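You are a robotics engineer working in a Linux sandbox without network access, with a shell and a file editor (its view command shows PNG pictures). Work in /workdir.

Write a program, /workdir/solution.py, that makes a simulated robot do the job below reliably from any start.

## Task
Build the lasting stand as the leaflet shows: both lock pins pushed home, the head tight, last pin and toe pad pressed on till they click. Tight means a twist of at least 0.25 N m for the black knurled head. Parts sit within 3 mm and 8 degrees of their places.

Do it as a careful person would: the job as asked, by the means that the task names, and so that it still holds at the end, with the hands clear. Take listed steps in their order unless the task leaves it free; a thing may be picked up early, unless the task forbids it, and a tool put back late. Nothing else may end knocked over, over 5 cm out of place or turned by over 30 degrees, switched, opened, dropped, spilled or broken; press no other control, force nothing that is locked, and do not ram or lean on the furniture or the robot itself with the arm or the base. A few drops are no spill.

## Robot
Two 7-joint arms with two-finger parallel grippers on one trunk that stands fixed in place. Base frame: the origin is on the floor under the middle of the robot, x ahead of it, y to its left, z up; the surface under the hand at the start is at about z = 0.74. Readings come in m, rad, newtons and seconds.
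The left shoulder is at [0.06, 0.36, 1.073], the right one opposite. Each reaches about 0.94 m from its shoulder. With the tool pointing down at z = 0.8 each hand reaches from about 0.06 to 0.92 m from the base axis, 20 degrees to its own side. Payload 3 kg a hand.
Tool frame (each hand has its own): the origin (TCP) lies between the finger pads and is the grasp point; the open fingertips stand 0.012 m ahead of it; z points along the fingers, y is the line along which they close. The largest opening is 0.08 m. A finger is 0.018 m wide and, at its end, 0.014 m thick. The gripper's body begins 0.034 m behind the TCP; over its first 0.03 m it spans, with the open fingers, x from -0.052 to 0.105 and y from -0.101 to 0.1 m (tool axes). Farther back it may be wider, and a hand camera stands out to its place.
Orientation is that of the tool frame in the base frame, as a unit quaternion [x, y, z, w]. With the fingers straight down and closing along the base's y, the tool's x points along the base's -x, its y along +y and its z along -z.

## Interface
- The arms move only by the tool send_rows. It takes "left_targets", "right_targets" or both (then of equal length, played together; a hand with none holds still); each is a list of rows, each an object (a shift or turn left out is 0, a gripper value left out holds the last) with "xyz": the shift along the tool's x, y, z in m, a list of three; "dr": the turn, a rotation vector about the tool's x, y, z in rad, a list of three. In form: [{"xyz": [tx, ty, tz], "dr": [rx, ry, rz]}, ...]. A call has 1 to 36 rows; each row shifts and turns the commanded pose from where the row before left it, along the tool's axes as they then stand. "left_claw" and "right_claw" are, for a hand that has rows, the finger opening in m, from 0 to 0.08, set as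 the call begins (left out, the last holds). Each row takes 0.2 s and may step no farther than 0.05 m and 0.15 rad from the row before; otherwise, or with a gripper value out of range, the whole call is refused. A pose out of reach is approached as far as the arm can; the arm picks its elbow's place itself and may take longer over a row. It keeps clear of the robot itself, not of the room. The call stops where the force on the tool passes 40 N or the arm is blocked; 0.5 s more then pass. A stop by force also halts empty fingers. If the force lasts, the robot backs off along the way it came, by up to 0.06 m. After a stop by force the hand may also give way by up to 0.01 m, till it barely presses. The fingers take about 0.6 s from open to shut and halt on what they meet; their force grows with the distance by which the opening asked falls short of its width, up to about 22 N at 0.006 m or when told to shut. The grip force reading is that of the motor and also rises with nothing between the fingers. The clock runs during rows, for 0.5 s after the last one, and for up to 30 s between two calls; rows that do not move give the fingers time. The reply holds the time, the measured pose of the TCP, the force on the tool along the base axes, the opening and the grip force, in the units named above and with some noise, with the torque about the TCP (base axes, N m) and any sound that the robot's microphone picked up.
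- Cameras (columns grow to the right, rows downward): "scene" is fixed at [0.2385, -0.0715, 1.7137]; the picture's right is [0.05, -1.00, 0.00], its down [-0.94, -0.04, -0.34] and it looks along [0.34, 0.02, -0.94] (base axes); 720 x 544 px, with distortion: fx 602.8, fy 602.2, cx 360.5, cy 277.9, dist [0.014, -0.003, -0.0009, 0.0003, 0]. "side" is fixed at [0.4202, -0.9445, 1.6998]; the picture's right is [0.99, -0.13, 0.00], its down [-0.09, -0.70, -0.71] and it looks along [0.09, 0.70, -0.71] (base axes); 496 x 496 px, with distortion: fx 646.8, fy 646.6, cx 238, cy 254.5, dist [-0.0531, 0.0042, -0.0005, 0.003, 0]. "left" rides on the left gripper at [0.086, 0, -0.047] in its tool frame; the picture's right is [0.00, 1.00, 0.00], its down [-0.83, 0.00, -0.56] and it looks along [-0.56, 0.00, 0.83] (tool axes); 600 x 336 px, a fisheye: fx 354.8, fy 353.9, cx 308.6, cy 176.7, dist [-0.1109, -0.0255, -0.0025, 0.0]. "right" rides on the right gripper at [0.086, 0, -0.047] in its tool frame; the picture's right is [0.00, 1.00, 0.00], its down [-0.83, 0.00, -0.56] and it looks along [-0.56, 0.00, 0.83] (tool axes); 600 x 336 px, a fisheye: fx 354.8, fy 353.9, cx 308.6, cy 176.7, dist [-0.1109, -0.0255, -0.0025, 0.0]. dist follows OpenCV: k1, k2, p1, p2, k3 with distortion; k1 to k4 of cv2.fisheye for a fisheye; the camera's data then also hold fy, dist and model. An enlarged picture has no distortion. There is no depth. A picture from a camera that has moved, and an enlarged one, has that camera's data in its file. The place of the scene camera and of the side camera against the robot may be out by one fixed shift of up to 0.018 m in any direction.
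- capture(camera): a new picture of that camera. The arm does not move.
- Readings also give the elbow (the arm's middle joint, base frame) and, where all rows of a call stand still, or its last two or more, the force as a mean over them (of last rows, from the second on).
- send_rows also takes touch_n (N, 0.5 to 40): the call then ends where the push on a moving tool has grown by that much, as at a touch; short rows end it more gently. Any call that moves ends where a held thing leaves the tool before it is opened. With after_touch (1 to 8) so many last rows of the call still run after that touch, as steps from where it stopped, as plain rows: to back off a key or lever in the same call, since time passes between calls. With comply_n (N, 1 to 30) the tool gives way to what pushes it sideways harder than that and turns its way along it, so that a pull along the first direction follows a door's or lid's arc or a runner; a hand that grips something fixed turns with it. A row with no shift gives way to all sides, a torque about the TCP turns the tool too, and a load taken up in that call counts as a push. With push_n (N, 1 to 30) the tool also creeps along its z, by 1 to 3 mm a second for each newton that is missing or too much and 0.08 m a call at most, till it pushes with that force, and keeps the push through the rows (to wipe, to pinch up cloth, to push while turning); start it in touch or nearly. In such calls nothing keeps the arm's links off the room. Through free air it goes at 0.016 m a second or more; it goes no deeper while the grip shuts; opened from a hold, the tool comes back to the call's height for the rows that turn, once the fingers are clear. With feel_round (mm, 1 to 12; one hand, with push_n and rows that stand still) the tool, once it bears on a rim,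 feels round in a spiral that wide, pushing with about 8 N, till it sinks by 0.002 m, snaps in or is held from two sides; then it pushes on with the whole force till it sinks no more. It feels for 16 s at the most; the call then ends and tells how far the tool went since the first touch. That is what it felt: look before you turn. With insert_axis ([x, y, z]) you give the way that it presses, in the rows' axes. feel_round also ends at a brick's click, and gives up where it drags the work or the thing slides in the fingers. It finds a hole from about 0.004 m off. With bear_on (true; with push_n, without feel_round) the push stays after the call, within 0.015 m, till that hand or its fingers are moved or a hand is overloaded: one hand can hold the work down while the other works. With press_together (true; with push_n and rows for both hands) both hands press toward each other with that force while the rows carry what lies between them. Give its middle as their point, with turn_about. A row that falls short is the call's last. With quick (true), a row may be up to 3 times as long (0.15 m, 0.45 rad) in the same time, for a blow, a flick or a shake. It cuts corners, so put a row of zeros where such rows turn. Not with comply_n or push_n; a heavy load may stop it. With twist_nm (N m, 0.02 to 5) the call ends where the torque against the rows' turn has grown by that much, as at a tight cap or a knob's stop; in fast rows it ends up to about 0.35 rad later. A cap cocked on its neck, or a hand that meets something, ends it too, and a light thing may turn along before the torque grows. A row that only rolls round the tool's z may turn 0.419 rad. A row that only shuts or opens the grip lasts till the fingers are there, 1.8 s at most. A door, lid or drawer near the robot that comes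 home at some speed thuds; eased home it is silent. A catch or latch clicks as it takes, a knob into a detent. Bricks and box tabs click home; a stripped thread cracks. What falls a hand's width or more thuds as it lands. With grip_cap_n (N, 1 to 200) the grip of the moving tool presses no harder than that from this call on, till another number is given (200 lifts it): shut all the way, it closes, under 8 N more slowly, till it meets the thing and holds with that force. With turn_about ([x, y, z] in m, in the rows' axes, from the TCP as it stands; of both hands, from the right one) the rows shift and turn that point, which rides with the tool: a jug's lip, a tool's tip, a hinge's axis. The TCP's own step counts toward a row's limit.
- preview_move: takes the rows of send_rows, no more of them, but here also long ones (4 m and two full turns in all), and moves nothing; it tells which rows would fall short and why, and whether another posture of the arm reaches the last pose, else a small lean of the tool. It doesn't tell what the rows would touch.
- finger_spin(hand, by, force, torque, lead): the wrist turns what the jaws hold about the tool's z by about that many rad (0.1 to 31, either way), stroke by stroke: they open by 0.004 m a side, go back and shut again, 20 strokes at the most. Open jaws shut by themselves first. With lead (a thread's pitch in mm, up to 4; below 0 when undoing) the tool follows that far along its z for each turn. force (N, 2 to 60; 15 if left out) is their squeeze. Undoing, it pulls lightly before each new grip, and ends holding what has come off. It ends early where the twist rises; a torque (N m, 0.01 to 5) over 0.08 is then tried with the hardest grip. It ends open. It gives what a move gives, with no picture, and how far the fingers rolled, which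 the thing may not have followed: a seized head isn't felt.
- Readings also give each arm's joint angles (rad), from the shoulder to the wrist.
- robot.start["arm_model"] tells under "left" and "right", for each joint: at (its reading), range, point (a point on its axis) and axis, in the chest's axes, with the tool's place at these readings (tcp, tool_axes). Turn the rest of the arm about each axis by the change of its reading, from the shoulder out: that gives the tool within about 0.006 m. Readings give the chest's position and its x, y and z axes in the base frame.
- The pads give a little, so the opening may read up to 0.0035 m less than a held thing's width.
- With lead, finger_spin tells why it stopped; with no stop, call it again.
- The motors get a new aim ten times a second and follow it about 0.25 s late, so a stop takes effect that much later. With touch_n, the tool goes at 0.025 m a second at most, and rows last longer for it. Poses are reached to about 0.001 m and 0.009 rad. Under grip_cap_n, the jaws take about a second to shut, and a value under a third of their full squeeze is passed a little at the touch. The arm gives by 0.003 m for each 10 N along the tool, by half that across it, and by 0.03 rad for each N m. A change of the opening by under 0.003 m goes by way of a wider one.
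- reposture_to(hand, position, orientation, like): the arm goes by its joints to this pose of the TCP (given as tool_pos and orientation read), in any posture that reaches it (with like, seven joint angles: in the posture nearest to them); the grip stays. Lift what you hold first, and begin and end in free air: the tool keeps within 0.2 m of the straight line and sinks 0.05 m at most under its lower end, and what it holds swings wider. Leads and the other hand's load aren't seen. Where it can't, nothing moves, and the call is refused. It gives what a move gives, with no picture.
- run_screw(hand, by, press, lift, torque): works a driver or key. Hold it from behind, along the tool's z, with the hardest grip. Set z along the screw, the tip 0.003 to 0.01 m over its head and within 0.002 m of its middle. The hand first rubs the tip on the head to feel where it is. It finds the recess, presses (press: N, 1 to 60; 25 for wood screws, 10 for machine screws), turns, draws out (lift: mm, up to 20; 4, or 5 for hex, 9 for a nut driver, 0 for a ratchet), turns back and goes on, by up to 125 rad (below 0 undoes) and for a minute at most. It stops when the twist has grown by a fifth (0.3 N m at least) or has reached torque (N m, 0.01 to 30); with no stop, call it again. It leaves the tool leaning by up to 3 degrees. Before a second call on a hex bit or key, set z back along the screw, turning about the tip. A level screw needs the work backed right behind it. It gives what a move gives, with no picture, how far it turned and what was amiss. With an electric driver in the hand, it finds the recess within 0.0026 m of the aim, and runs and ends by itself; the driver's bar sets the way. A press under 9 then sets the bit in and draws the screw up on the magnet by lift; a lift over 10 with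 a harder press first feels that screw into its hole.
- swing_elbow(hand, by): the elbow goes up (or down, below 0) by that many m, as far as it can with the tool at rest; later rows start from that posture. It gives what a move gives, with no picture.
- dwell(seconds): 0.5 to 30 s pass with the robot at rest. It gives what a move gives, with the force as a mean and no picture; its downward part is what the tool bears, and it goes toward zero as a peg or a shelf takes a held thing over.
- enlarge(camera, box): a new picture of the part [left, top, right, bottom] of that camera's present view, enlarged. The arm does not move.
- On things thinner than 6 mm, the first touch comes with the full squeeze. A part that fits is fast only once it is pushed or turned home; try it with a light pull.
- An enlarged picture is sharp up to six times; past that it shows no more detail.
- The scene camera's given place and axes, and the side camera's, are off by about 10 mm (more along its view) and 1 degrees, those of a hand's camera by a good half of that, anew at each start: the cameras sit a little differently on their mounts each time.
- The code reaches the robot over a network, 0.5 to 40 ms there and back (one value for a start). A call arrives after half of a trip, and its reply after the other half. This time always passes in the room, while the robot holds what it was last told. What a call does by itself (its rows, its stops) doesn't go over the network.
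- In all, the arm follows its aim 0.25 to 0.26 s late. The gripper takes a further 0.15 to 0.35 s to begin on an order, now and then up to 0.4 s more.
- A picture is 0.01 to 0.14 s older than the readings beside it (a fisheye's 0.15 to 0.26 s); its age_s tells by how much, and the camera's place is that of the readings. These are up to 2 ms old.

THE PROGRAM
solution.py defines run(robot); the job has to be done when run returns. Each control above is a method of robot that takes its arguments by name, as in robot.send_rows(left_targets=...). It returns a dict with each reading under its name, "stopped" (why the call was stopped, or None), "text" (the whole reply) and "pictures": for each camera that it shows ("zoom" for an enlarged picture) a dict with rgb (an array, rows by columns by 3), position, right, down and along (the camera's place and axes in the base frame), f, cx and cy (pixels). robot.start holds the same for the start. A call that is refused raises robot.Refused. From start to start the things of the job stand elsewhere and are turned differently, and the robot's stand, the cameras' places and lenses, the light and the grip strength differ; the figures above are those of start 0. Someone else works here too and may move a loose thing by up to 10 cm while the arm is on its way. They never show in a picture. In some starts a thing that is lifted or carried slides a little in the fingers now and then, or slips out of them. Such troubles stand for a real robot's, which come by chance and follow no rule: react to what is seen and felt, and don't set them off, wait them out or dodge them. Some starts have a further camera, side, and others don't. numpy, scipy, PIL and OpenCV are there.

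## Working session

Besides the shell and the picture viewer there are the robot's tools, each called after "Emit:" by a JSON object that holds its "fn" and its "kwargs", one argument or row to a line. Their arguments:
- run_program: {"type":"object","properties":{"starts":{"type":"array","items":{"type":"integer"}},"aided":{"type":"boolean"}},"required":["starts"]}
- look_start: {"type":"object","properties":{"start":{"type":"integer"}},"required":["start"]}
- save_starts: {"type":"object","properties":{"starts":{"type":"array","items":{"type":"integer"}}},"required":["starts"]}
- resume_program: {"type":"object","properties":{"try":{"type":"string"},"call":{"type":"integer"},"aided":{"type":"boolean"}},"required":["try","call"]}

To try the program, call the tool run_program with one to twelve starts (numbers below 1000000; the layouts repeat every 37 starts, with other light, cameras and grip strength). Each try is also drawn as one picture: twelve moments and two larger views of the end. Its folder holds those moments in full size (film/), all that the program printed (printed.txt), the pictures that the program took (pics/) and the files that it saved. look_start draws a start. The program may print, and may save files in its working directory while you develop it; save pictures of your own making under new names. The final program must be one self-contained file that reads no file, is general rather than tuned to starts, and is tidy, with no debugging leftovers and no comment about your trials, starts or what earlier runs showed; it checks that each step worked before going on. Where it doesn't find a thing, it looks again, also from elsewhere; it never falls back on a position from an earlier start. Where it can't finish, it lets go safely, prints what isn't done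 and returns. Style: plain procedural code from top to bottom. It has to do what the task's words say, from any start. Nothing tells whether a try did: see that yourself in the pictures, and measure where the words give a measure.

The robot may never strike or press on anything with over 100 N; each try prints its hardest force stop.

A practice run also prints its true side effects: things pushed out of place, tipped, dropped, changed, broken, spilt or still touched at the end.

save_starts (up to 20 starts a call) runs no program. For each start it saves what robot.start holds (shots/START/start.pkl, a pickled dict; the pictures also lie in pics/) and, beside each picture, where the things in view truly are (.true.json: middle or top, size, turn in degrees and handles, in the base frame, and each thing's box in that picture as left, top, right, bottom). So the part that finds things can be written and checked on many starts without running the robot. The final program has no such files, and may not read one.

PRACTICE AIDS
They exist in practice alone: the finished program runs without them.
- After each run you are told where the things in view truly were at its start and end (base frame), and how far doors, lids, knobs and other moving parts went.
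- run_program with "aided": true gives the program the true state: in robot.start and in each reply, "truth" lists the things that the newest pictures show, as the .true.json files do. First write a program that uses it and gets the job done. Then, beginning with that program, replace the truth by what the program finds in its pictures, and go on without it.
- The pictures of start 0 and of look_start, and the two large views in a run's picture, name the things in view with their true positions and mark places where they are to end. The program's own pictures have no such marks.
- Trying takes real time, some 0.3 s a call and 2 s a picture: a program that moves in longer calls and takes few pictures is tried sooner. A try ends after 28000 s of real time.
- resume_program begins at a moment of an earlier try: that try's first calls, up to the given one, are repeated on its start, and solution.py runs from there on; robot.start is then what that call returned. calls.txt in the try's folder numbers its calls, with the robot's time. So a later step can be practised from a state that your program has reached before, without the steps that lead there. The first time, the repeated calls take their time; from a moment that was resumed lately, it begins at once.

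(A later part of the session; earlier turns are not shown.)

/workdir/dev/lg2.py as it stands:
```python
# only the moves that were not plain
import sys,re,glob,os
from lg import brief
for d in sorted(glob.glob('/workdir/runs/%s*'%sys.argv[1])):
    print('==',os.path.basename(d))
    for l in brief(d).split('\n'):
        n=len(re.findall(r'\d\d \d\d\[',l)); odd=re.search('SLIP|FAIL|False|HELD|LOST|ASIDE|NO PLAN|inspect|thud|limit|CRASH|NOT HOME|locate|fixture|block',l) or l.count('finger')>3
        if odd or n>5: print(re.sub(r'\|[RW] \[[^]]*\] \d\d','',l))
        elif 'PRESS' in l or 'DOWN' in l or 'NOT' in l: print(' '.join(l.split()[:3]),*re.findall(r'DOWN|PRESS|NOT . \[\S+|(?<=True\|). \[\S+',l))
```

Emit:
{"fn": "run_program", "kwargs": {
  "starts": [128,130,131,132,134,135,139,140,143,147]
}}

```text
start 128: the program ran to its end; ended at 517 s after 495 calls; force stops 0; side effects: none; picture: runs/034_start128/film.png
truly, at the start (base frame, m): steel column middle [0.696, 0.381, 0.823], turned 125.0 degrees; red lock pin middle [0.575, -0.07, 0.765], turned -90.0 degrees; yellow tack holder middle [0.593, 0.441, 0.765], turned 11.0 degrees; brass height ring middle [0.609, 0.298, 0.76], turned -101.0 degrees; blue toe arm middle [0.514, 0.062, 0.775], turned -57.0 degrees; square toe post middle [0.74, -0.08, 0.801], turned -90.0 degrees; white lock pin middle [0.57, -0.14, 0.765], turned -90.0 degrees; black knurled head middle [0.826, -0.004, 0.756], turned 173.0 degrees; steel last pin middle [0.74, -0.18, 0.792], turned -90.0 degrees; rubber toe pad middle [0.672, -0.227, 0.763], turned -140.0 degrees; green cast foot middle [0.675, 0.121, 0.785], turned -90.0 degrees; black heel top piece middle [0.757, -0.307, 0.759], turned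 0.0 degrees; stand kit board middle [0.655, 0.12, 0.759], turned -90.0 degrees; orange heel lift middle [0.753, -0.388, 0.758], turned 0.0 degrees; left-foot cork filler middle [0.864, -0.306, 0.757], turned 0.0 degrees
truly, at the end (base frame, m): steel column middle [0.681, 0.164, 0.845], turned -90.0 degrees; red lock pin middle [0.575, -0.07, 0.765], turned -90.0 degrees; yellow tack holder middle [0.594, 0.441, 0.765], turned 11.0 degrees; brass height ring middle [0.609, 0.298, 0.76], turned -101.0 degrees; blue toe arm middle [0.514, 0.062, 0.775], turned -57.0 degrees; square toe post middle [0.74, -0.08, 0.801], turned -90.0 degrees; white lock pin middle [0.655, 0.165, 0.798], turned -88.0 degrees; black knurled head middle [0.826, -0.004, 0.756], turned 173.0 degrees; steel last pin middle [0.74, -0.18, 0.792], turned -90.0 degrees; rubber toe pad middle [0.672, -0.227, 0.763], turned -140.0 degrees; orange heel lift middle [0.753, -0.388, 0.758], turned 0.0 degrees; black heel top piece middle [0.757, -0.307, 0.759], turned 0.0 degrees
Not done: red pin, holder, ring, arm, head, last pin, post, white pin, pad

start 130: the program ran to its end; ended at 935 s after 608 calls; force stops 0; side effects: none; picture: runs/034_start130/film.png
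truly, at the start (base frame, m): steel column middle [0.654, 0.316, 0.823], turned 168.0 degrees; red lock pin middle [0.525, -0.22, 0.765], turned -90.0 degrees; yellow tack holder middle [0.496, 0.14, 0.765], turned -85.0 degrees; brass height ring middle [0.575, 0.203, 0.76], turned -14.0 degrees; blue toe arm middle [0.503, -0.033, 0.775], turned -90.0 degrees; square toe post middle [0.69, -0.23, 0.801], turned -90.0 degrees; white lock pin middle [0.52, -0.29, 0.765], turned -90.0 degrees; black knurled head middle [0.631, -0.199, 0.77], turned 77.0 degrees; steel last pin middle [0.69, -0.33, 0.792], turned -90.0 degrees; rubber toe pad middle [0.438, -0.312, 0.758], turned -105.0 degrees; black heel top piece middle [0.708, -0.457, 0.759], turned 0.0 degrees; orange heel lift middle [0.703, -0.538, 0.758], turned 0.0 degrees; left-foot cork filler middle [0.814, -0.456, 0.757], turned 0.0 degrees; cream heel lift middle [0.783, -0.538, 0.758], turned 0.0 degrees; stand kit board middle [0.605, -0.03, 0.759], turned -90.0 degrees; green cast foot middle [0.625, -0.029, 0.785], turned -90.0 degrees
truly, at the end (base frame, m): steel column middle [0.625, 0.014, 0.846], turned -90.0 degrees; red lock pin middle [0.605, 0.016, 0.799], turned -91.0 degrees; yellow tack holder middle [0.625, 0.051, 0.868], turned -90.0 degrees; brass height ring middle [0.625, 0.013, 0.872], turned 0.0 degrees; blue toe arm middle [0.624, -0.06, 0.898], turned -91.0 degrees; square toe post middle [0.623, -0.138, 0.928], turned 89.0 degrees; white lock pin middle [0.604, -0.137, 0.902], turned -92.0 degrees; black knurled head middle [0.625, 0.013, 0.916], turned -63.0 degrees; steel last pin middle [0.625, 0.012, 0.95], turned 0.0 degrees; rubber toe pad middle [0.623, -0.139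, 0.977], turned -90.0 degrees; orange heel lift middle [0.703, -0.538, 0.758], turned 0.0 degrees; black heel top piece middle [0.708, -0.457, 0.759], turned 0.0 degrees
The stand is built.

start 131: the program ran to its end; ended at 994 s after 732 calls; force stops 0; side effects: none; picture: runs/034_start131/film.png
truly, at the start (base frame, m): steel column middle [0.644, 0.449, 0.823], turned 46.0 degrees; red lock pin middle [0.525, -0.07, 0.765], turned -90.0 degrees; yellow tack holder middle [0.512, 0.44, 0.765], turned 4.0 degrees; brass height ring middle [0.729, 0.398, 0.76], turned 80.0 degrees; blue toe arm middle [0.48, 0.22, 0.775], turned -88.0 degrees; square toe post middle [0.69, -0.08, 0.801], turned -90.0 degrees; white lock pin middle [0.52, -0.14, 0.765], turned -90.0 degrees; black knurled head middle [0.754, 0.029, 0.77], turned 14.0 degrees; steel last pin middle [0.69, -0.18, 0.792], turned -90.0 degrees; rubber toe pad middle [0.522, -0.201, 0.763], turned -28.0 degrees; green cast foot middle [0.625, 0.121, 0.785], turned -90.0 degrees; stand kit board middle [0.605, 0.12, 0.759], turned -90.0 degrees
truly, at the end (base frame, m): steel column middle [0.589, 0.174, 0.846], turned 81.0 degrees; red lock pin middle [0.57, 0.178, 0.8], turned 80.0 degrees; yellow tack holder middle [0.596, 0.21, 0.868], turned -100.0 degrees; brass height ring middle [0.589, 0.174, 0.872], turned 157.0 degrees; blue toe arm middle [0.576, 0.101, 0.898], turned -101.0 degrees; square toe post middle [0.562, 0.024, 0.928], turned -100.0 degrees; white lock pin middle [0.543, 0.028, 0.902], turned -100.0 degrees; black knurled head middle [0.589, 0.172, 0.916], turned 25.0 degrees; steel last pin middle [0.589, 0.171, 0.95], turned -77.0 degrees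; rubber toe pad middle [0.562, 0.023, 0.977], turned -100.0 degrees; orange heel lift middle [0.703, -0.388, 0.758], turned 0.0 degrees; black heel top piece middle [0.707, -0.307, 0.759], turned 0.0 degrees
The stand is built.

start 132: the program ran to its end; ended at 857 s after 612 calls; force stops 0; side effects: none; picture: runs/034_start132/film.png
truly, at the start (base frame, m): steel column middle [0.738, 0.262, 0.823], turned 175.0 degrees; red lock pin middle [0.525, -0.07, 0.765], turned -90.0 degrees; yellow tack holder middle [0.547, 0.382, 0.765], turned 35.0 degrees; brass height ring middle [0.529, 0.267, 0.76], turned -173.0 degrees; blue toe arm middle [0.503, 0.131, 0.775], turned 76.0 degrees; square toe post middle [0.69, -0.08, 0.801], turned -90.0 degrees; white lock pin middle [0.52, -0.14, 0.765], turned -90.0 degrees; black knurled head middle [0.75, -0.129, 0.77], turned -57.0 degrees; steel last pin middle [0.69, -0.18, 0.792], turned -90.0 degrees; rubber toe pad middle [0.446, -0.134, 0.76], turned -76.0 degrees; black heel top piece middle [0.707, -0.307, 0.759], turned 0.0 degrees; green cast foot middle [0.625, 0.121, 0.785], turned -90.0 degrees; orange heel lift middle [0.703, -0.388, 0.758], turned 0.0 degrees; stand kit board middle [0.605, 0.12, 0.759], turned -90.0 degrees; left-foot cork filler middle [0.813, -0.307, 0.757], turned 0.0 degrees
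truly, at the end (base frame, m): steel column middle [0.625, 0.164, 0.846], turned 90.0 degrees; red lock pin middle [0.606, 0.165, 0.799], turned -91.0 degrees; yellow tack holder middle [0.625, 0.2, 0.868], turned -90.0 degrees; brass height ring middle [0.625, 0.163, 0.872], turned 165.0 degrees; blue toe arm middle [0.624, 0.09, 0.898], turned -91.0 degrees; square toe post middle [0.622, 0.012, 0.928], turned -92.0 degrees; white lock pin middle [0.604, 0.013, 0.902], turned -92.0 degrees; black knurled head middle [0.625, 0.162, 0.916], turned 61.0 degrees; steel last pin middle [0.625, 0.161, 0.95], turned -88.0 degrees; rubber toe pad middle [0.622, 0.011, 0.977], turned 89.0 degrees; orange heel lift middle [0.703, -0.388, 0.758], turned 0.0 degrees; black heel top piece middle [0.707, -0.307, 0.759], turned 0.0 degrees
The stand is built.

start 134: the program ran to its end; ended at 1004 s after 628 calls; force stops 0; side effects: none; picture: runs/034_start134/film.png
truly, at the start (base frame, m): steel column middle [0.657, 0.181, 0.823], turned 20.0 degrees; red lock pin middle [0.525, -0.17, 0.765], turned -90.0 degrees; yellow tack holder middle [0.467, 0.294, 0.765], turned 135.0 degrees; brass height ring middle [0.579, 0.183, 0.76], turned -123.0 degrees; blue toe arm middle [0.475, 0.084, 0.775], turned -63.0 degrees; square toe post middle [0.69, -0.18, 0.801], turned -90.0 degrees; white lock pin middle [0.52, -0.24, 0.765], turned -90.0 degrees; black knurled head middle [0.753, -0.238, 0.77], turned -12.0 degrees; steel last pin middle [0.69, -0.28, 0.792], turned -90.0 degrees; rubber toe pad middle [0.779, -0.073, 0.755], turned 159.0 degrees; black heel top piece middle [0.708, -0.407, 0.759], turned 0.0 degrees; stand kit board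 middle [0.605, 0.02, 0.759], turned -90.0 degrees; green cast foot middle [0.625, 0.021, 0.785], turned -90.0 degrees; left-foot cork filler middle [0.814, -0.406, 0.757], turned 0.0 degrees; orange heel lift middle [0.703, -0.488, 0.758], turned 0.0 degrees; cream heel lift middle [0.783, -0.488, 0.758], turned 0.0 degrees
truly, at the end (base frame, m): steel column middle [0.625, 0.064, 0.846], turned 90.0 degrees; red lock pin middle [0.605, 0.065, 0.799], turned -89.0 degrees; yellow tack holder middle [0.625, 0.1, 0.868], turned -90.0 degrees; brass height ring middle [0.625, 0.063, 0.872], turned 7.0 degrees; blue toe arm middle [0.625, -0.01, 0.898], turned -91.0 degrees; square toe post middle [0.623, -0.088, 0.928], turned -91.0 degrees; white lock pin middle [0.605, -0.087, 0.902], turned -91.0 degrees; black knurled head middle [0.625, 0.063, 0.916], turned -138.0 degrees; steel last pin middle [0.625, 0.062, 0.95], turned -76.0 degrees; rubber toe pad middle [0.623, -0.089, 0.977], turned 89.0 degrees; orange heel lift middle [0.703, -0.488, 0.758], turned 0.0 degrees; black heel top piece middle [0.708, -0.407, 0.759], turned 0.0 degrees
The stand is built.

start 135: the program ran to its end; ended at 1174 s after 867 calls; force stops 0; side effects: none; picture: runs/034_start135/film.png
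truly, at the start (base frame, m): steel column middle [0.547, 0.25, 0.823], turned -26.0 degrees; red lock pin middle [0.525, -0.17, 0.765], turned -90.0 degrees; yellow tack holder middle [0.552, 0.368, 0.765], turned -15.0 degrees; brass height ring middle [0.716, 0.338, 0.76], turned -136.0 degrees; blue toe arm middle [0.424, 0.109, 0.761], turned 95.0 degrees; square toe post middle [0.69, -0.18, 0.801], turned -90.0 degrees; white lock pin middle [0.52, -0.24, 0.765], turned -90.0 degrees; black knurled head middle [0.522, 0.007, 0.77], turned -63.0 degrees; steel last pin middle [0.69, -0.28, 0.792], turned -90.0 degrees; rubber toe pad middle [0.749, -0.169, 0.763], turned 171.0 degrees; green cast foot middle [0.625, 0.021, 0.785], turned -90.0 degrees; stand kit board middle [0.605, 0.02, 0.759], turned -90.0 degrees; stand leaflet middle [0.936, 0.164, 0.873], turned -83.0 degrees
truly, at the end (base frame, m): steel column middle [0.625, 0.064, 0.846], turned -90.0 degrees; red lock pin middle [0.605, 0.065, 0.799], turned -89.0 degrees; yellow tack holder middle [0.625, 0.101, 0.868], turned -90.0 degrees; brass height ring middle [0.625, 0.063, 0.872], turned -48.0 degrees; blue toe arm middle [0.627, -0.01, 0.898], turned -89.0 degrees; square toe post middle [0.628, -0.088, 0.928], turned 92.0 degrees; white lock pin middle [0.609, -0.087, 0.902], turned -89.0 degrees; black knurled head middle [0.625, 0.063, 0.916], turned -166.0 degrees; steel last pin middle [0.626, 0.062, 0.95], turned -120.0 degrees; rubber toe pad middle [0.628, -0.089, 0.977], turned 92.0 degrees; orange heel lift middle [0.703, -0.488, 0.758], turned 0.0 degrees; black heel top piece middle [0.707, -0.407, 0.759], turned 0.0 degrees
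The stand is built.

start 139: the program ran to its end; ended at 812 s after 513 calls; force stops 0; side effects: none; picture: runs/034_start139/film.png
truly, at the start (base frame, m): steel column middle [0.645, 0.126, 0.823], turned 131.0 degrees; red lock pin middle [0.625, -0.22, 0.765], turned -90.0 degrees; yellow tack holder middle [0.667, 0.321, 0.765], turned 170.0 degrees; brass height ring middle [0.808, 0.311, 0.76], turned -132.0 degrees; blue toe arm middle [0.522, 0.06, 0.761], turned -94.0 degrees; square toe post middle [0.79, -0.23, 0.801], turned -90.0 degrees; white lock pin middle [0.62, -0.29, 0.765], turned -90.0 degrees; black knurled head middle [0.528, -0.296, 0.756], turned 114.0 degrees; steel last pin middle [0.79, -0.33, 0.792], turned -90.0 degrees; rubber toe pad middle [0.714, -0.42, 0.749], turned -8.0 degrees; stand kit board middle [0.705, -0.03, 0.759], turned -90.0 degrees; green cast foot middle [0.725, -0.029, 0.785], turned -90.0 degrees
truly, at the end (base frame, m): steel column middle [0.725, 0.014, 0.846], turned -90.0 degrees; red lock pin middle [0.706, 0.015, 0.799], turned -89.0 degrees; yellow tack holder middle [0.725, 0.051, 0.868], turned -90.0 degrees; brass height ring middle [0.726, 0.013, 0.872], turned 97.0 degrees; blue toe arm middle [0.724, -0.06, 0.898], turned -91.0 degrees; square toe post middle [0.722, -0.137, 0.928], turned -93.0 degrees; white lock pin middle [0.703, -0.136, 0.902], turned -91.0 degrees; black knurled head middle [0.725, 0.013, 0.916], turned -137.0 degrees; steel last pin middle [0.725, 0.012, 0.95], turned -2.0 degrees; rubber toe pad middle [0.722, -0.138, 0.977], turned -92.0 degrees
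The stand is built.

start 140: the program ran to its end; ended at 1077 s after 724 calls; force stops 0; side effects: none; picture: runs/034_start140/film.png
truly, at the start (base frame, m): steel column middle [0.666, 0.15, 0.823], turned -102.0 degrees; red lock pin middle [0.675, -0.22, 0.765], turned -90.0 degrees; yellow tack holder middle [0.621, 0.248, 0.765], turned 87.0 degrees; brass height ring middle [0.851, 0.317, 0.76], turned -19.0 degrees; blue toe arm middle [0.653, -0.033, 0.775], turned -90.0 degrees; square toe post middle [0.84, -0.23, 0.801], turned -90.0 degrees; white lock pin middle [0.67, -0.29, 0.765], turned -90.0 degrees; black knurled head middle [0.568, -0.087, 0.756], turned -1.0 degrees; steel last pin middle [0.84, -0.33, 0.792], turned -90.0 degrees; rubber toe pad middle [0.889, -0.185, 0.763], turned 77.0 degrees; stand kit board middle [0.755, -0.03, 0.759], turned -90.0 degrees; black heel top piece middle [0.858, -0.457, 0.759], turned 0.0 degrees; green cast foot middle [0.775, -0.029, 0.785], turned -90.0 degrees; orange heel lift middle [0.853, -0.538, 0.758], turned 0.0 degrees
truly, at the end (base frame, m): steel column middle [0.775, 0.014, 0.846], turned -90.0 degrees; red lock pin middle [0.755, 0.015, 0.799], turned -89.0 degrees; yellow tack holder middle [0.775, 0.051, 0.868], turned -90.0 degrees; brass height ring middle [0.775, 0.013, 0.872], turned -75.0 degrees; blue toe arm middle [0.774, -0.06, 0.898], turned -91.0 degrees; square toe post middle [0.772, -0.137, 0.928], turned 89.0 degrees; white lock pin middle [0.754, -0.136, 0.902], turned -90.0 degrees; black knurled head middle [0.775, 0.013, 0.916], turned 48.0 degrees; steel last pin middle [0.775, 0.012, 0.95], turned -108.0 degrees; rubber toe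 pad middle [0.772, -0.138, 0.977], turned 89.0 degrees
The stand is built.

start 143: the program ran to its end; ended at 935 s after 652 calls; force stops 0; side effects: none; picture: runs/034_start143/film.png
truly, at the start (base frame, m): steel column middle [0.831, 0.406, 0.823], turned 145.0 degrees; red lock pin middle [0.625, -0.12, 0.765], turned -90.0 degrees; yellow tack holder middle [0.566, 0.332, 0.765], turned -19.0 degrees; brass height ring middle [0.526, 0.24, 0.746], turned 41.0 degrees; blue toe arm middle [0.603, 0.067, 0.775], turned -90.0 degrees; square toe post middle [0.79, -0.13, 0.801], turned -90.0 degrees; white lock pin middle [0.62, -0.19, 0.765], turned -90.0 degrees; black knurled head middle [0.56, -0.221, 0.77], turned -79.0 degrees; steel last pin middle [0.79, -0.23, 0.792], turned -90.0 degrees; rubber toe pad middle [0.536, -0.086, 0.749], turned 170.0 degrees; stand kit board middle [0.705, 0.07, 0.759], turned -90.0 degrees; green cast foot middle [0.725, 0.071, 0.785], turned -90.0 degrees; black heel top piece middle [0.807, -0.357, 0.759], turned 0.0 degrees
truly, at the end (base frame, m): steel column middle [0.731, 0.123, 0.846], turned 85.0 degrees; red lock pin middle [0.712, 0.126, 0.799], turned -99.0 degrees; yellow tack holder middle [0.736, 0.16, 0.868], turned -97.0 degrees; brass height ring middle [0.731, 0.122, 0.872], turned 95.0 degrees; blue toe arm middle [0.724, 0.05, 0.898], turned -96.0 degrees; square toe post middle [0.717, -0.027, 0.928], turned -95.0 degrees; white lock pin middle [0.699, -0.025, 0.902], turned -95.0 degrees; black knurled head middle [0.731, 0.122, 0.916], turned 169.0 degrees; steel last pin middle [0.731, 0.121, 0.95], turned -162.0 degrees; rubber toe pad middle [0.717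, -0.028, 0.977], turned 85.0 degrees
The stand is built.

start 147: the program ran to its end; ended at 873 s after 591 calls; force stops 0; side effects: none; picture: runs/034_start147/film.png
truly, at the start (base frame, m): steel column middle [0.596, 0.143, 0.823], turned 85.0 degrees; red lock pin middle [0.525, -0.22, 0.765], turned -90.0 degrees; yellow tack holder middle [0.537, 0.291, 0.765], turned 112.0 degrees; brass height ring middle [0.438, 0.12, 0.753], turned -92.0 degrees; blue toe arm middle [0.503, -0.033, 0.775], turned -90.0 degrees; square toe post middle [0.69, -0.23, 0.801], turned -90.0 degrees; white lock pin middle [0.52, -0.29, 0.765], turned -90.0 degrees; black knurled head middle [0.785, -0.321, 0.756], turned -91.0 degrees; steel last pin middle [0.69, -0.33, 0.792], turned -90.0 degrees; rubber toe pad middle [0.434, -0.32, 0.756], turned -149.0 degrees; green cast foot middle [0.625, -0.029, 0.785], turned -90.0 degrees; stand kit board middle [0.605, -0.03, 0.759], turned -90.0 degrees; stand leaflet middle [0.91, 0.11, 0.873], turned -86.0 degrees; black heel top piece middle [0.708, -0.457, 0.759], turned 0.0 degrees
truly, at the end (base frame, m): steel column middle [0.625, 0.014, 0.846], turned 90.0 degrees; red lock pin middle [0.605, 0.015, 0.799], turned -91.0 degrees; yellow tack holder middle [0.625, 0.05, 0.868], turned -90.0 degrees; brass height ring middle [0.625, 0.013, 0.872], turned 147.0 degrees; blue toe arm middle [0.625, -0.06, 0.898], turned -91.0 degrees; square toe post middle [0.623, -0.137, 0.928], turned -92.0 degrees; white lock pin middle [0.605, -0.137, 0.902], turned -91.0 degrees; black knurled head middle [0.625, 0.013, 0.916], turned -71.0 degrees; steel last pin middle [0.625, 0.012, 0.95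], turned 171.0 degrees; rubber toe pad middle [0.623, -0.139, 0.977], turned -91.0 degrees; orange heel lift middle [0.703, -0.538, 0.758], turned 0.0 degrees; black heel top piece middle [0.708, -0.457, 0.759], turned 0.0 degrees
The stand is built.
```

```bash
cd /workdir/dev; python3 lg2.py 034 | cut -c1-600; grep -E "locate (red|white)" ../runs/034_start128/log.txt | head -5
```

```text
== 034_start128
142 red pin right [5.3 0 20.8] w22 -28>-30:travel False right [1.6 -0.8 -1.4] joints [0.1 0.4 0.2 2.3 -1.9 0.2 2.1] dev [-0.9 -0.1 0.7 -0.2 -2.1 0.5 1.7]|pick False 61 op 38.60 gf 10|
167 red pin right [5.3 0 20.8] w22 -28>-30:travel False right [0.9 -0.3 -1] joints [0.1 0.4 0.2 2.3 -1.8 0.2 2.1] dev [-0.9 -0.1 0.7 -0.2 -2 0.5 1.6]|pick False 61 op 37.90 gf 00|
191 red pin right [5.3 -0 20.8] w22 -28>-30:travel False right [0.8 0.1 1.5] joints [0.1 0.4 0.2 2.3 -1.8 0.2 2.1] dev [-0.9 -0.1 0.7 -0.2 -2 0.5 1.6]|pick False 61 op 38.00 gf 00|inspect red pin 60 [-101 -306 10]|inspect red pin 60 [-102 -306 11]|inspect red pin 59 [-135 -306 11]|inspect red pin 46 [48 -339 -4]|inspect red pin 15 [3 -303 14]|locate red pin [-101 -306 10] z[1 0 0] 58|
215 red pin DOWN
269 red pin NOT R [17.9
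318 red pin DOWN
356 red pin NOT R [8.8
406 red pin NOT R [7.5
445 red pin NOT R [4.1
485 red pin PRESS NOT R [2.3
== 034_start130
184 head right DOWN [-0.4 -0.7 18.9] w37 -15>-15:pick False 05 op 52.80 gf 00|inspect head 18 [7 -208 16]|
384 head left DOWN
428 head left [-0 0 19] w37 -1>1:82 70[20.9 0.4 0.6]|82 75[8.4 1 0.1]|l 4.00 |83 76[5.9 0.8 0.4]|l None|83 73[0.5 2.1 1.1]|finger l None op 56.2 18.33|finger l None op 55.6 15.71|finger l None op 55.7 12.57|finger l TIGHT op 58.1 02|HOME head [0.7 0.7 0.7] 85|
809 white pin NOT W [3.9
855 white pin PRESS W [1
== 034_start131
189 holder left [0 29.2 15] w24 6>5:pick False 16 op 39.80 gf 00|inspect holder 55 [-117 274 12]|
219 holder left NOT R [0.8
298 red pin DOWN
340 red pin right [0 -13 19.5] w22 -30>-30:travel False right [0.1 -0.5 0.6] joints [1.1 0.5 -0.3 2.2 -0.7 0.6 2.1] dev [-0.3 -0.1 0.3 -0 -0.2 0.1 0.2]|pick False 74 op 38.30 gf 10|
409 ring left [0.4 0.7 15] w40 -4>-5:l SLIP|travel False left [60.7 97.1 -32.7] joints [0.2 0.3 -0 2.1 -0.1 0.6 0.7] dev [-0.2 0.1 -0 -0.1 0 -0.1 -0.3]|inspect ring 20 [24 106 147]|
553 head left NOT R [1.8
777 red pin PRESS R [0.8
903 white pin right [11.5 -0 22.9] w22 25>25:84 92[35.2 3.5 1.2]|85 92[26.7 0.8 0.8]|r 2.00 |84 90[19.6 0.7 0.2]|r 2.10 |82 91[16.7 0.8 0.3]|r 2.20 |79 92[15.9 0.8 0.4]|79 91[11.4 0.6 1]|r 2.40 |78 92[0.4 0.2 0.5]|
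== 034_start132
inspect last pin 54 [65 -345 38]|inspect last pin 59 [69 -345 36]|inspect last pin 29 [-108 -306 13]|inspect last pin 43 [-99 -237 13]|inspect last pin 26 [126 105 25]|inspect last pin 10 [147 -285 10]|inspect last pin 05 [11 -654 15]|locate last pin [68 -345 38] z[-0 0 1] 19|inspect white pin 60 [-105 -306 11]|inspect white pin 12 [5 -648 20]|inspect white pin 22 [-37 -654 -4]|inspect white pin 00 [-111 -375 -4]|inspect white pin 34 [267 303 27]|inspect white pin 03 [273 -288 -4]|locate white pin [-105 -307 11] z[-1 0 -0] 00|
157 red pin right [0 -13 19.5] w22 -30>-30:travel False right [-0.3 -0.3 -0.9] joints [1.4 0.5 -0.9 2.4 -1.4 -0.1 2.1] dev [-0.1 -0 -0.1 -0.2 -1.6 0.1 1.4]|pick False 77 op 37.60 gf 00|
396 head right [-0 0 19] w37 1>-1:86 71[18.5 1.6 0.8]|85 71[8.6 1.1 0.7]|87 70[8.4 0.7 0.3]|r 4.00 |84 75[5.3 0.2 0.4]|r sank|85 75[-0.1 1.7 1]|finger r None op 57.6 19.20|finger r None op 57.6 15.71|finger r TIGHT op 57.6 3.53|HOME head [1 1.5 1.2] 85|inspect last pin 54 [68 -345 38]|inspect last pin 57 [69 -345 36]|inspect last pin 16 [-6 -393 -5]|inspect last pin 00 [288 -282 -5]|inspect last pin 14 [-195 -30 -2]|inspect last pin 33 [216 -123 1]|inspect last pin 03 [-150 -465 -5]|locate last pin [66 -345 37] z[-0 0 1] 00|
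732 white pin NOT W [5.3
782 white pin PRESS W [0.9
== 034_start134
49 pad right DOWN [-6.9 0 18.8] w56 4>35:r SLIP|travel False right [209.1 2.5 31.8] joints [0.5 0.8 -0.1 1.6 -0.2 0.7 -2] dev [-0.7 0.2 0.4 -0.6 0.3 0 -1.1]|LOST pad|inspect pad 59 [88 -138 59]|
244 pad right DOWN
423 arm left [-0 -37.3 14.4] w22 5>5:78 78[50.8 1.6 1.1]|79 74[22.4 0.4 0.3]|l 2.00 |78 74[15.5 0.3 0.3]|l 2.33 |l 2.33 |l 2.33 |l 2.33 |79 67[11.4 2 0.4]|l 2.67 |78 74[4.4 0.6 0.4]|l 3.00 |78 73[1 0.2 0.3]|HOME arm [2.4 0.3 4.3] 94|
875 pad left [7.8 -0 8.3] w56 -35>54:94 84[20.1 3.1 0.7]|94 82[11.7 0.6 0.5]|l 5.00 |94 82[7.5 0.9 0.4]|l None|94 81[6.9 1.4 0.5]|94 82[8.6 0.8 0.6]|l 6.67 |94 82[7.8 0.7 0.4]|l 7.50 |l 7.50 |l 7.50 |94 81[3.5 0.2 0.7]|l 22 snap|94 80[-0.9 1.4 0.2]|HOME pad [-0.4 0.1 0.3] 90|NOT W [2.1 1.3 3.7] 76|
971 white pin PRESS W [0.9
== 034_start135
289 ring left [0 0.8 15] w40 -4>-5:l SLIP|travel False left [50.6 150.1 -85] joints [-0.2 0.6 0.4 1.9 -0.2 0.7 -1.5] dev [-0.6 0.2 0.4 -0 -0.3 -0.1 -0.8]|inspect ring 39 [51 149 95]|
367 arm right DOWN
863 pad right [0 0 15] w56 -0>-1:r 6 |pick False 89 op 72.10 gf 00|
881 pad right [0 0 15] w56 0>-1:r 6 |pick False 90 op 72.10 gf 10|
900 pad right [0 0 15] w56 -0>-1:r 6 |pick False 85 op 72.00 gf 00|
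919 pad right [0 0 15] w56 0>-1:r 6 |pick False 90 op 72.00 gf 10|
941 pad right [-3.1 0 17.5] w56 -20>-21:pick False 86 op 72.10 gf 10|
961 pad right [-3.1 -0 17.5] w56 20>19:pick False 85 op 71.80 gf 10|
982 pad right [2.3 0 17.7] w56 -15>-16:r SLIP thud|travel False right [55.3 -36 -17] joints [0.1 0.5 0.3 1.6 0.1 1.1 -1.9] dev [-0.2 0.2 0.2 -0.3 -0.2 0.2 -0.5]|inspect pad 00 [56 -192 228]|inspect pad 20 [18 -222 6]|
1011 pad right [-3.4 -0 27.4] w56 -22>-7:pick False 55 op 72.00 gf 10|
1033 pad right DOWN
1091 pad left NOT W [2.8
1142 white pin PRESS W [0.9
== 034_start139
== 034_start140
213 pad right DOWN
274 pad right DOWN
321 holder left [0 29.4 18] w24 -5>-5:travel False left [-0.3 0.4 -0.6] joints [-0.1 0.5 0.2 2.1 -0.4 0.6 2] dev [-0.3 0 0.3 -0 -0.3 0 0.2]|pick False 80 op 40.10 gf 00|
440 arm left DOWN
497 arm left [-0 -34.8 18.4] w22 -15>-15:pick False 09 op 37.50 gf 10|inspect arm 29 [-131 174 21]|
945 white pin NOT W [2.8
1007 white pin PRESS W [0.9
== 034_start143
307 arm left [0 -52.3 18.9] w22 30>30:84 75[50.4 0.5 0.8]|84 75[23.1 0.6 0.1]|l 2.00 |82 77[12.5 0.5 0.1]|82 73[7.4 1.1 0.5]|l 2.67 |83 73[1.1 0.2 0.3]|NOT HOME arm [2.3 9.9 6.6] 94|
377 arm left NOT R [1.9
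411 red pin PRESS R [0.9
441 head right DOWN
805 white pin NOT W [6.7
858 white pin PRESS W [1.1
== 034_start147
404 head right [0 -0 19] w37 0>-1:pick False 15 op 53.30 gf 00|inspect head 12 [164 -336 -0]|
746 white pin NOT W [4.3
797 white pin PRESS W [1.1
   48 locate red pin [-101 -306   11] z[1. 0. 0.] 0.61
   48 locate white pin [-106 -236   11] z[-1.  0.  0.] 0.76
  142 locate red pin [-100 -306   10] z[1. 0. 0.] 0.61
  167 locate red pin [-101 -306   10] z[1. 0. 0.] 0.61
  167 locate red pin [-101 -306   10] z[1. 0. 0.] 0.61
```

```bash
cd /workdir/dev && cat src/d_finding.py
```

```text
# ---------------------------------------------------------------- finding things

EDGE_DIRECTIONS = 8
MARGIN = 80
SIDES = np.array([Z, -Z, X, -X, Y, -Y])
SLANTS = unit(np.array([way for way in lattice((1, 1, 1), 1) if way @ way > 1]))

# The usual value and the spread of log(red / green), log(blue / green) and log(brightness).
STEEL = (0.06, -0.11, 4.7), (0.14, 0.15, 0.7)
BLACK = (0.03, -0.06, 3.9), (0.17, 0.17, 0.55)
YELLOW = (0.23, -0.95, 4.4), (0.2, 0.45, 0.8)
WHITE = (0.05, -0.08, 5.2), (0.1, 0.13, 0.5)
COLOURS = {"foot": ((-0.38, -0.23, 4.5), (0.17, 0.15, 0.6)), "red pin": ((0.95, -0.22, 4.4), (0.45, 0.25, 0.8)),
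           "arm": ((-0.3, 0.4, 4.45), (0.25, 0.2, 0.8)), "tray": ((0.35, -0.4, 4.6), (0.25, 0.25, 0.7)),
           "column": STEEL, "last pin": STEEL, "post": STEEL, "head": BLACK, "pad": BLACK, "holder": YELLOW,
           "ring": YELLOW, "white pin": WHITE, "leaflet": WHITE}


def colour_likeness(view, thing):
    mixing = np.array([[1, -1, 0], [0, -1, 1], [1 / 3, 1 / 3, 1 / 3]])
    tones = cv2.transform(np.log(cv2.GaussianBlur(view.rgb.astype(np.float32), (0, 0), 1) + 10), mixing)
    usual, spread = np.float32(COLOURS[thing.name])
    return 1 / (1 + np.sum(((tones - usual) / spread) ** 2, -1) ** 2)


def sketch(view, thing):
    """Gives a coarse view maps of how well each pixel suits an edge of each direction, and the thing's colour."""
    directions = np.arctan2(*view.normals.T[::-1]) / np.pi * EDGE_DIRECTIONS
    maps = []
    for k in range(EDGE_DIRECTIONS):
        chosen = np.abs((directions - k + EDGE_DIRECTIONS / 2) % EDGE_DIRECTIONS - EDGE_DIRECTIONS / 2) < 1
        blank = np.ones(view.rgb.shape[:2], np.uint8)
        blank[tuple(np.round(view.edges[chosen]).astype(int).T[::-1])] = 0
        near = 1 / (1 + (np.minimum(cv2.distanceTransform(blank, cv2.DIST_L2, 3), 99) / 2) ** 2)
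        maps.append(near - 0.8 * cv2.GaussianBlur(near, (0, 0), 8))
    view.maps = np.pad([*maps, 0.5 * colour_likeness(view, thing)], ((0, 0), (MARGIN, MARGIN), (MARGIN, MARGIN)))
    return view


def template(view, shape, at):
    """Where in a sketch's maps the edges and the faces of a shape at this pose fall."""
    relative = inv(eye_of(view)) @ at
    eye = inv(relative)[:3, 3]
    numbers = outline(shape, eye)
    run = np.cumsum(shape.length[numbers])
    numbers = numbers[np.searchsorted(run, run[-1] * (np.arange(64) + 0.5) / 64)]
    numbers = numbers[~hidden(shape.points[numbers], eye, shape)]
    facing = shape.skin[np.sum((eye - shape.skin) * shape.normals, 1) > 0]
    points = moved(relative, np.vstack([shape.points[numbers], facing[::len(facing) // 24 + 1]]))
    across = np.cross(points[:len(numbers)], shape.along[numbers] @ relative[:3, :3].T)
    layers = np.full(len(points), EDGE_DIRECTIONS)
    layers[:len(numbers)] = np.round(np.arctan2(across[:, 1], across[:, 0]) / np.pi * EDGE_DIRECTIONS) % EDGE_DIRECTIONS
    columns, rows = np.clip(np.round(to_pixels(view, points)), -40, np.array(view.rgb.shape[1::-1]) + 39).astype(int).T + MARGIN
    return np.ravel_multi_index((layers, rows, columns), view.maps.shape)


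def scan(sketches, shape, poses, shifts):
    """Each pose with the shift that suits the sketches best, and its score; the best come first."""
    scores = np.zeros((len(poses), len(shifts)))
    for view in sketches:
        back = inv(eye_of(view))
        for score, at in zip(scores, poses):
            middle = moved(at, shape.middle)
            steps = np.round(to_pixels(view, moved(back, middle + shifts)) - to_pixels(view, moved(back, middle)))
            steps = (steps @ (1, view.maps.shape[2])).astype(int)
            score += view.maps.take(template(view, shape, at)[:, None] + steps, mode="clip").mean(0) / len(sketches)
    order = np.argsort(-scores.max(1))
    return (pose(shifts[scores.argmax(1)]) @ poses)[order], scores.max(1)[order]


def resting_poses(shape, sides, count=None, highest=40):
    """A shape lying at the origin with each of these sides up on which it could rest, turned all round."""
    turns = (all_round(count or int(8 + shape.radius / 3))[:, None] @ swing(sides, Z)).reshape(-1, 4, 4)
    poses = distinct(shape, turns @ pose(-shape.middle), len(turns), degrees=3)
    heights = -moved(poses, shape.skin)[..., 2].min(1)
    return (pose(np.outer(heights, Z)) @ poses)[(heights < highest) | (poses[:, 2, 2] > 0.99)]


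def levelled(shape, at):
    """The pose of a round shape rolled about its axis till its x axis is level."""
    return at @ about(Z, -np.degrees(np.arctan2(at[2, 0], at[2, 1]))) if shape.folds > 8 else at


def jostled(shape, poses, degrees, count):
    """The poses, and each of them turned a little about its middle in several ways."""
    turns = turned(np.radians(degrees) * np.random.default_rng(0).normal(size=(len(poses) * count, 3)))
    turns[::count] = pose()
    return np.repeat(poses, count, 0) @ pose(shape.middle) @ turns @ pose(-shape.middle)


def distinct(shape, poses, count, distance=8, degrees=20):
    """The first few poses that differ from each other."""
    kept = []
    while len(poses) and len(kept) < count:
        kept.append(poses[0])
        apart = norm(moved(poses, shape.middle) - moved(poses[0], shape.middle), axis=1)
        turn = angle_between(poses[:, :3, 2], poses[0, :3, 2]) if shape.folds > 8 else turn_between(poses, poses[0])
        poses = poses[(apart > distance) | (turn > degrees)]
    return np.array(kept)


def free(thing, shift=10, degrees=20):
    """A thing may move in any way, except that a held one stays midway between the fingers."""
    if thing.grip is None:
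        return unknown(thing, shift, degrees, pose(thing.shape.middle))
    return unknown(thing, (shift, 0.4, shift), degrees, pose(thing.shape.middle, thing.grip[:3, :3].T))


def level(thing, shift=30, degrees=10):
    return unknown(thing, (shift, shift, 0.01), (0.01, 0.01, degrees))


def middle_of(thing):
    return moved(thing.pose, thing.shape.middle)


def share_shown(job, views, thing):
    shown, due = edge_support(job, views, thing).sum(1)
    return shown / (due + 20)


def play(job, thing):
    """How a thing of the stand can move: the foot slides on the board, and the column only rocks in the foot."""
    if thing.name == "column" and thing.seated:
        return unknown(thing, 0.01, 0.2, pose(20 * Z), seat_of(job, thing))
    return level(thing) if thing.name == "foot" else free(thing, 2, 2)


def refit(job, views, thing):
    """Follows a thing of the stand that may have shifted a little, if enough of it shows."""
    fits = [(0.3, thing.pose)]
    for thing.pose in [thing.pose, *(seat_of(job, thing) @ about(Z, [0, -4, 4]) if thing.seated else [])]:
        adjust(job, views, [thing], [play(job, thing)], (3, 2, 1, 0.7, 0.5))
        if thing.name != "column" or angle_between(thing.pose[:3, 2], Z) < 2.2 or not thing.seated:
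            fits.append((share_shown(job, views, thing), thing.pose))
        if len(fits) > 2 and max(fit[0] for fit in fits) > 0.7:
            break
    share, thing.pose = max(fits, key=lambda fit: fit[0])
    return share


def compare(job, views, part, parent):
    """Fits a part and its parent together, so that what the cameras are out by cancels."""
    refit(job, views, parent)
    adjust(job, views, [part, parent], [free(part, 1, 1), play(job, parent), *map(wobble, views)], (1, 0.7, 0.5))


def best_fit(job, views, thing, poses, widths=(3, 2, 1.5, 1, 0.7, 0.5), shift=10):
    """Fits a thing from each of these poses, keeps the best fit and tells the share of its edges that show."""
    fits = []
    for thing.pose in poses:
        adjust(job, views, [thing], [free(thing, shift)], widths)
        shown, due = edge_support(job, views, thing).sum(1)
        fits.append((shown - due / 2, shown / (due + 20), thing.pose))
    _, share, thing.pose = max(fits, key=lambda fit: fit[0])
    return share


def tell_ends_apart(job, views, thing):
    """Picks among the poses of a part that have much the same outline."""
    turns = np.array([pose(), about(Z, 90), about(X, 180), about(Z, 90) @ about(X, 180), *about(Y, [180, 180])])
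    pivots = pose([thing.shape.middle] * 5 + [thing.shape.solids[0].mean(0)])
    return best_fit(job, views, thing, thing.pose @ pivots @ turns @ inv(pivots), (2, 1, 0.7, 0.5))


def inspect(job, views, thing, poses, reach):
    """Finds a part within reach of one of these poses, and tells the share of its edges that show."""
    shape = thing.shape
    sketches = [sketch(resampled(view, 1.5), thing) for view in views]
    poses, _ = scan(sketches, shape, poses, lattice(reach, 4))
    for degrees, count in ((12, 8), (6, 6)):
        poses = jostled(shape, distinct(shape, poses, count), degrees * min(1, 50 / shape.radius), 12)
        poses, _ = scan(sketches, shape, poses, lattice((6, 6, 6), 2))
    return best_fit(job, views, thing, distinct(shape, poses, 5))


def inspect_place(job, views, thing, place):
    """Finds how a part lies on the table near a place."""
    fits = []
    for sides in (SIDES, SLANTS):
        inspect(job, views, thing, pose((*place[:2], BOARD)) @ resting_poses(thing.shape, sides), (24, 24, 16))
        fits.append((tell_ends_apart(job, views, thing), thing.pose))
        if not 0.25 < fits[0][0] < 0.66:
            break
    return max(fits, key=lambda fit: fit[0])


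def unexplained(job, view, thing):
    """The view without the edges that belong to the other things, or are too long to belong to this one."""
    drawn, covered = np.zeros((2, *view.rgb.shape[:2]), np.uint8)
    pixels = tuple(np.int32(view.edges.round()).T[::-1])
    drawn[pixels] = 1
    longest = (2 * thing.shape.radius + 30) / view.grain
    lines = cv2.HoughLinesP(cv2.dilate(drawn, np.ones((2, 2))), 1, 0.005, 50, minLineLength=longest, maxLineGap=2)
    if lines is not None:
        cv2.polylines(covered, lines.reshape(-1, 2, 2), False, 1)
    for other in known_things(job) + view.grippers:
        relative = inv(eye_of(view)) @ other.pose
        if other is job.things["board"]:
            numbers = visible_edges(job, view, other)
            ends = other.shape.points[numbers, None] + other.shape.along[numbers, None] * [[-3], [3]]
            cv2.polylines(covered, np.int32(to_pixels(view, moved(relative, ends)).round()), False, 1, 3)
        elif other is not thing:
            for solid in other.shape.solids:
                cv2.fillConvexPoly(covered, cv2.convexHull(np.int32(to_pixels(view, moved(relative, solid)))), 1)
    kept = cv2.dilate(covered, np.ones((3, 3)))[pixels] == 0
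    return with_edges(view, view.edges[kept], view.normals[kept])


def table_tiles(job):
    return moved(job.things["board"].pose, np.array([(0, y, 0) for y in (-370, -75, 220)]))


def overview(job):
    if not job.overviews:
        for place in table_tiles(job):
            job.overviews += [resampled(view, 1.5) for view in look(job, CAMERAS, place, 260)]
    return job.overviews


def likely_poses(job, thing):
    """The poses in which wide views of the table suggest a part; the likeliest come first."""
    cells = moved(job.things["board"].pose, lattice((240, 480, 0), 48) + (30, -150, 0))
    favour = np.ones(len(cells))
    if thing.pose is not None:
        favour += np.exp(-(norm((cells - middle_of(thing))[:, :2], axis=1) / 160) ** 2) / 2
    sketches = [sketch(unexplained(job, view, thing), thing) for view in overview(job)]
    clues = [{} for _ in cells]
    for view in sketches:
        interest = cv2.blur(np.maximum(view.maps[:-1].max(0), 0) ** 2 * view.maps[-1], (45, 45))
        for k in np.flatnonzero(in_sight(view, cells + 20 * Z, []) & (np.abs(cells - view.point)[:, 1] < 330)):
            if view.camera not in clues[k] or norm(cells[k] - view.point) < norm(cells[k] - clues[k][view.camera][1].point):
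                column, row = to_pixels(view, moved(inv(eye_of(view)), cells[k] + 20 * Z)).astype(int) + MARGIN
                clues[k][view.camera] = interest[row, column], view
    worth = np.array([sum(np.sqrt(abs(value)) for value, _ in clue.values()) / (len(clue) + 0.5) for clue in clues])
    worth *= favour
    poses, found = resting_poses(thing.shape, SIDES), []
    for k in np.argsort(-worth)[:min(40, np.sum(worth > 0.3 * worth.max()))]:
        views = [clues[k][camera][1] for camera in CAMERAS if camera in clues[k]]
        tried, _ = scan(views[:1], thing.shape, pose(cells[k]) @ poses, lattice((24, 24, 0), 3))
        tried, scores = scan(views, thing.shape, distinct(thing.shape, tried, 12, 6, 100), lattice((9, 9, 15), 3))
        found.append((scores[0] * favour[k] ** 0.5 * len(views) / (len(views) + 0.5), tried[0]))
    return distinct(thing.shape, np.array([at for _, at in sorted(found, key=lambda entry: -entry[0])]), 6, 30, 360)


def sightings(job, thing, hints):
    """Fits of a loose part: first where it was last seen or may have gone, then all over the table."""
    if thing.pose is not None:
        last, place = thing.pose, middle_of(thing)
        views = look(job, CAMERAS, place, thing.shape.radius + 35 + 2 * len(hints))
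        yield best_fit(job, views, thing, [last, *hints]), thing.pose
        yield inspect(job, views, thing, jostled(thing.shape, last[None], 10, 30), (16, 16, 16)), thing.pose
        yield inspect_place(job, look(job, CAMERAS, np.r_[place[:2], BOARD + 15], thing.shape.radius + 45), thing, place)
    for guess in likely_poses(job, thing):
        place = moved(guess, thing.shape.middle)
        yield inspect_place(job, look(job, CAMERAS, place, thing.shape.radius + 35), thing, place)


def has_room(job, thing, at):
    """Whether a part could be at a pose: not sunk into the table or the board, and not where another thing is."""
    points, board = moved(at, thing.shape.skin), job.things["board"]
    sunk = min(points[:, 2].min() - TABLE, outside(moved(inv(board.pose), points), board.shape.planes[0]).min()) < -4.5
    return not sunk and all(norm(moved(at, thing.shape.middle) - middle_of(other)) > 8
                            for other in known_things(job) if other is not thing)


def locate(job, thing, hints=()):
    """Finds a loose part with the hands where they are. Its pose is None if it was not found."""
    best = 0.47, None
    for share, at in sightings(job, thing, hints):
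        if share > best[0] and has_room(job, thing, at):
            best = share, at
        if best[0] > 0.6:
            break
    thing.pose = best[1]
    if thing.pose is None:
        return False
    if thing.name == "ring" and thing.pose[2, 2] < 0:
        thing.pose = thing.pose @ pose(2 * thing.shape.middle) @ about(X, 180)
    thing.pose = levelled(thing.shape, thing.pose)
    return True


def find_fixture(job, cameras, thing, place, reach):
    """Finds a thing that stands level near a place and faces the robot; tells the share of its edges that show."""
    views = [resampled(view, 2.5) for view in look(job, cameras, place, thing.shape.radius + reach)]
    sketches = [sketch(unexplained(job, view, thing), thing) for view in views]
    poses = pose(place + lattice((reach, reach, 0), 60))[:, None] @ about(Z, np.arange(-24, 25, 3))
    thing.pose = scan(sketches, thing.shape, poses.reshape(-1, 4, 4), lattice((30, 30, 0), 5))[0][0]
    adjust(job, views, [thing], [level(thing)], (6, 4, 3))
    return share_shown(job, views, thing)
```

```bash
cd /workdir/dev && python3 lg.py 034_start131 140 345 | cut -c1-700; awk '$1>=219 && $1<=300' ../runs/034_start131/log.txt | cut -c1-170; python3 lg.py 034_start143 300 440 | cut -c1-500;  python3 lg.py 034_start135 855 1140 | cut -c1-400; awk '$1>=863 && $1<=882' ../runs/034_start135/log.txt | cut -c1-170; ls ../runs/034_start135/v_08*pick* ../runs/034_start131/v_02*
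```

```text
== 034_start131 85 81[48 1.3 0.5]|83 83[35.6 0.3 0.3]|l 4.00 |80 86[0.7 0.2 0.2]|R [0.8 1.2 2.3] 84|
189 holder left [0 29.2 15] w24 6>5:pick False 16 op 39.80 gf 00|inspect holder 55 [-117 274 12]|
219 holder left [0 29.2 15] w24 6>5:81 73[71.1 2.3 2.6]|89 81[45.8 0.6 1.6]|l 3.00 |88 80[38.2 0.3 1.7]|l None|86 79[0.7 0.5 2.8]|HOME holder [1.9 2.9 5.2] 85|NOT R [0.8 1.5 2.6] 14|
298 red pin right DOWN [-7.7 7.7 17.1] w22 -27>-25:57 off|r 3 |
340 red pin right [0 -13 19.5] w22 -30>-30:
  219    inspect holder 0.55 [-117.  274.   12.]
  219 locate holder [-112  226   11] z[-0. -0.  1.] 0.89
  219 locate holder [-112  226   11] z[-0. -0.  1.] 0.88
  219 PLAN holder left seat [ 0.  29.2 15. ] w24 6>5 [16. 16.]
  232      repost l  None F [-0.6  0.  -0.1] op 39.9 
  239   pick True 0.80 op 23.50 gf 30.10
  250   held sh 0.81 0.73 slid [-1.7 -0.2  1.7] [0.8 1.6 1.1] off [71.1  2.3  2.6] F [ 0.3 -1.2 -1.2]
  256   held sh 0.89 0.81 slid [ 0.1  0.4 -0.1] [-0.3  0.5 -1.4] off [45.8  0.6  1.6] F [ 0.5 -0.1 -1. ]
  258      send_r l 3.00 stopped in row 8 (left hand) F [ 0.   0.3 -0.3] op 23.2 
  258   held sh 0.88 0.80 slid [-0.   0.  -0.1] [-0.  0.  0.] off [38.2  0.3  1.7] F [ 0.   0.3 -0.3]
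  281      send_r l  None F [ 0.4 -1.5  1.4] op 23.2 
  281   held sh 0.86 0.79 slid [0.2 0.  0.5] [0.1 0.2 0.1] off [0.7 0.5 2.8] F [ 0.4 -1.5  1.4]
  294      repost l  None F [-0.9  1.  -0.1] op 40.3 
  298 locate holder [ -1  33 112] z[ 0.  -0.1  1. ] 0.72
  298 HOME holder [1.9 2.9 5.2] 0.85 False real 513
  298 NOT HOME red pin [0.8 1.5 2.6] 0.14 False real 516
  298 locate red pin [-26  -5  46] z[-0.8  0.7 -0. ] 0.77
  298 locate red pin [-26  -5  46] z[-0.8  0.7 -0. ] 0.77
  298 PLAN red pin right DOWN [-7.7  7.7 17.1] w22 -27>-25 [16. 16.]
== 034_start143 HOME ring [1.7 0.1 4.2] 87|R [1.1 1 2.5] 83|
307 arm left [0 -52.3 18.9] w22 30>30:84 75[50.4 0.5 0.8]|84 75[23.1 0.6 0.1]|l 2.00 |82 77[12.5 0.5 0.1]|82 73[7.4 1.1 0.5]|l 2.67 |83 73[1.1 0.2 0.3]|NOT HOME arm [2.3 9.9 6.6] 94|
377 arm left [-0 -37.5 17.4] w22 9>6:76 68[2.4 0.8 4.7]|l 2.00 |77 68[2.3 0.9 4.7]|HOME arm [2.3 0.3 3.9] 95|NOT R [1.9 0.5 2.4] 47|
411 red pin right [4.9 -4.9 17.8] w22 -45>-40:r 4 |PRESS True|
== 034_start135 W [1.2 0.9 3.2] 80|R [1.3 1.5 3.2] 80|
863 pad right [0 0 15] w56 -0>-1:r 6 |pick False 89 op 72.10 gf 00|
881 pad right [0 0 15] w56 0>-1:r 6 |pick False 90 op 72.10 gf 10|
900 pad right [0 0 15] w56 -0>-1:r 6 |pick False 85 op 72.00 gf 00|
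919 pad right [0 0 15] w56 0>-1:r 6 |pick False 90 op 72.00 gf 10|
941 pad right [-3.1 0 17.5] w56 -20>-21:pick False 86 op 72.10 gf 10|
961 pad right [-3.1 -0 17.5] w56 20>19:pick False 85 op 71.80 gf 10|
982 pad right [2.3 0 17.7] w56 -15>-16:r SLIP thud|travel False right [55.3 -36 -17] joints [0.1 0.5 0.3 1.6 0.1 1.1 -1.9] dev [-0.2 0.2 0.2 -0.3 -0.2 0.2 -0.5]|inspect pad 00 [56 -192 228]|inspect pad 20 [18 -222 6]|
1011 pad right [-3.4 -0 27.4] w56 -22>-7:pick False 55 op 72.00 gf 10|
1033 pad right DOWN [0 -5.8 10.6] w30 44>-15:88 off|r 3 |
1091 pad left [0 -1.9 11.3] w30 50>-40:80 85[24.8 2.1 2.1]|79 85[10.9 0.4 1]|l 5.00 snap|84 82[0.2 0.2 0.3]|
  863 locate white pin [ -21 -153  148] z[ 0.7  0.7 -0. ] 0.78
  863 HOME white pin [1.2 0.9 3.2] 0.80 False real 1266
  863 HOME red pin [1.3 1.5 3.2] 0.80 False real 1269
  863 locate pad [ 124 -235    8] z[0. 0. 1.] 0.90
  863 PLAN pad right seat [ 0.  0. 15.] w56 -0>-1 [16. 16.]
  873      send_r r 6 stopped in row 6 (right hand F [ 0.  -0.6  0.8] op 72.1 
  874   pick False 0.89 op 72.10 gf 0.00
  881 locate pad [ 124 -235    8] z[-0.  0.  1.] 0.87
  881 locate pad [ 124 -235    8] z[0. 0. 1.] 0.86
  881 PLAN pad right seat [ 0.  0. 15.] w56 0>-1 [16. 16.]
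../runs/034_start131/v_0211_pickholder.jpg
../runs/034_start131/v_0219_foundholder.jpg
../runs/034_start131/v_0219_insp1holder.jpg
../runs/034_start131/v_0250_holder.jpg
../runs/034_start131/v_0256_holder.jpg
../runs/034_start131/v_0258_holder.jpg
../runs/034_start131/v_0281_holder.jpg
../runs/034_start131/v_0298_homeholder.jpg
../runs/034_start131/v_0298_homeredpin.jpg
../runs/034_start135/v_0874_pickpad.jpg
../runs/034_start135/v_0893_pickpad.jpg
```

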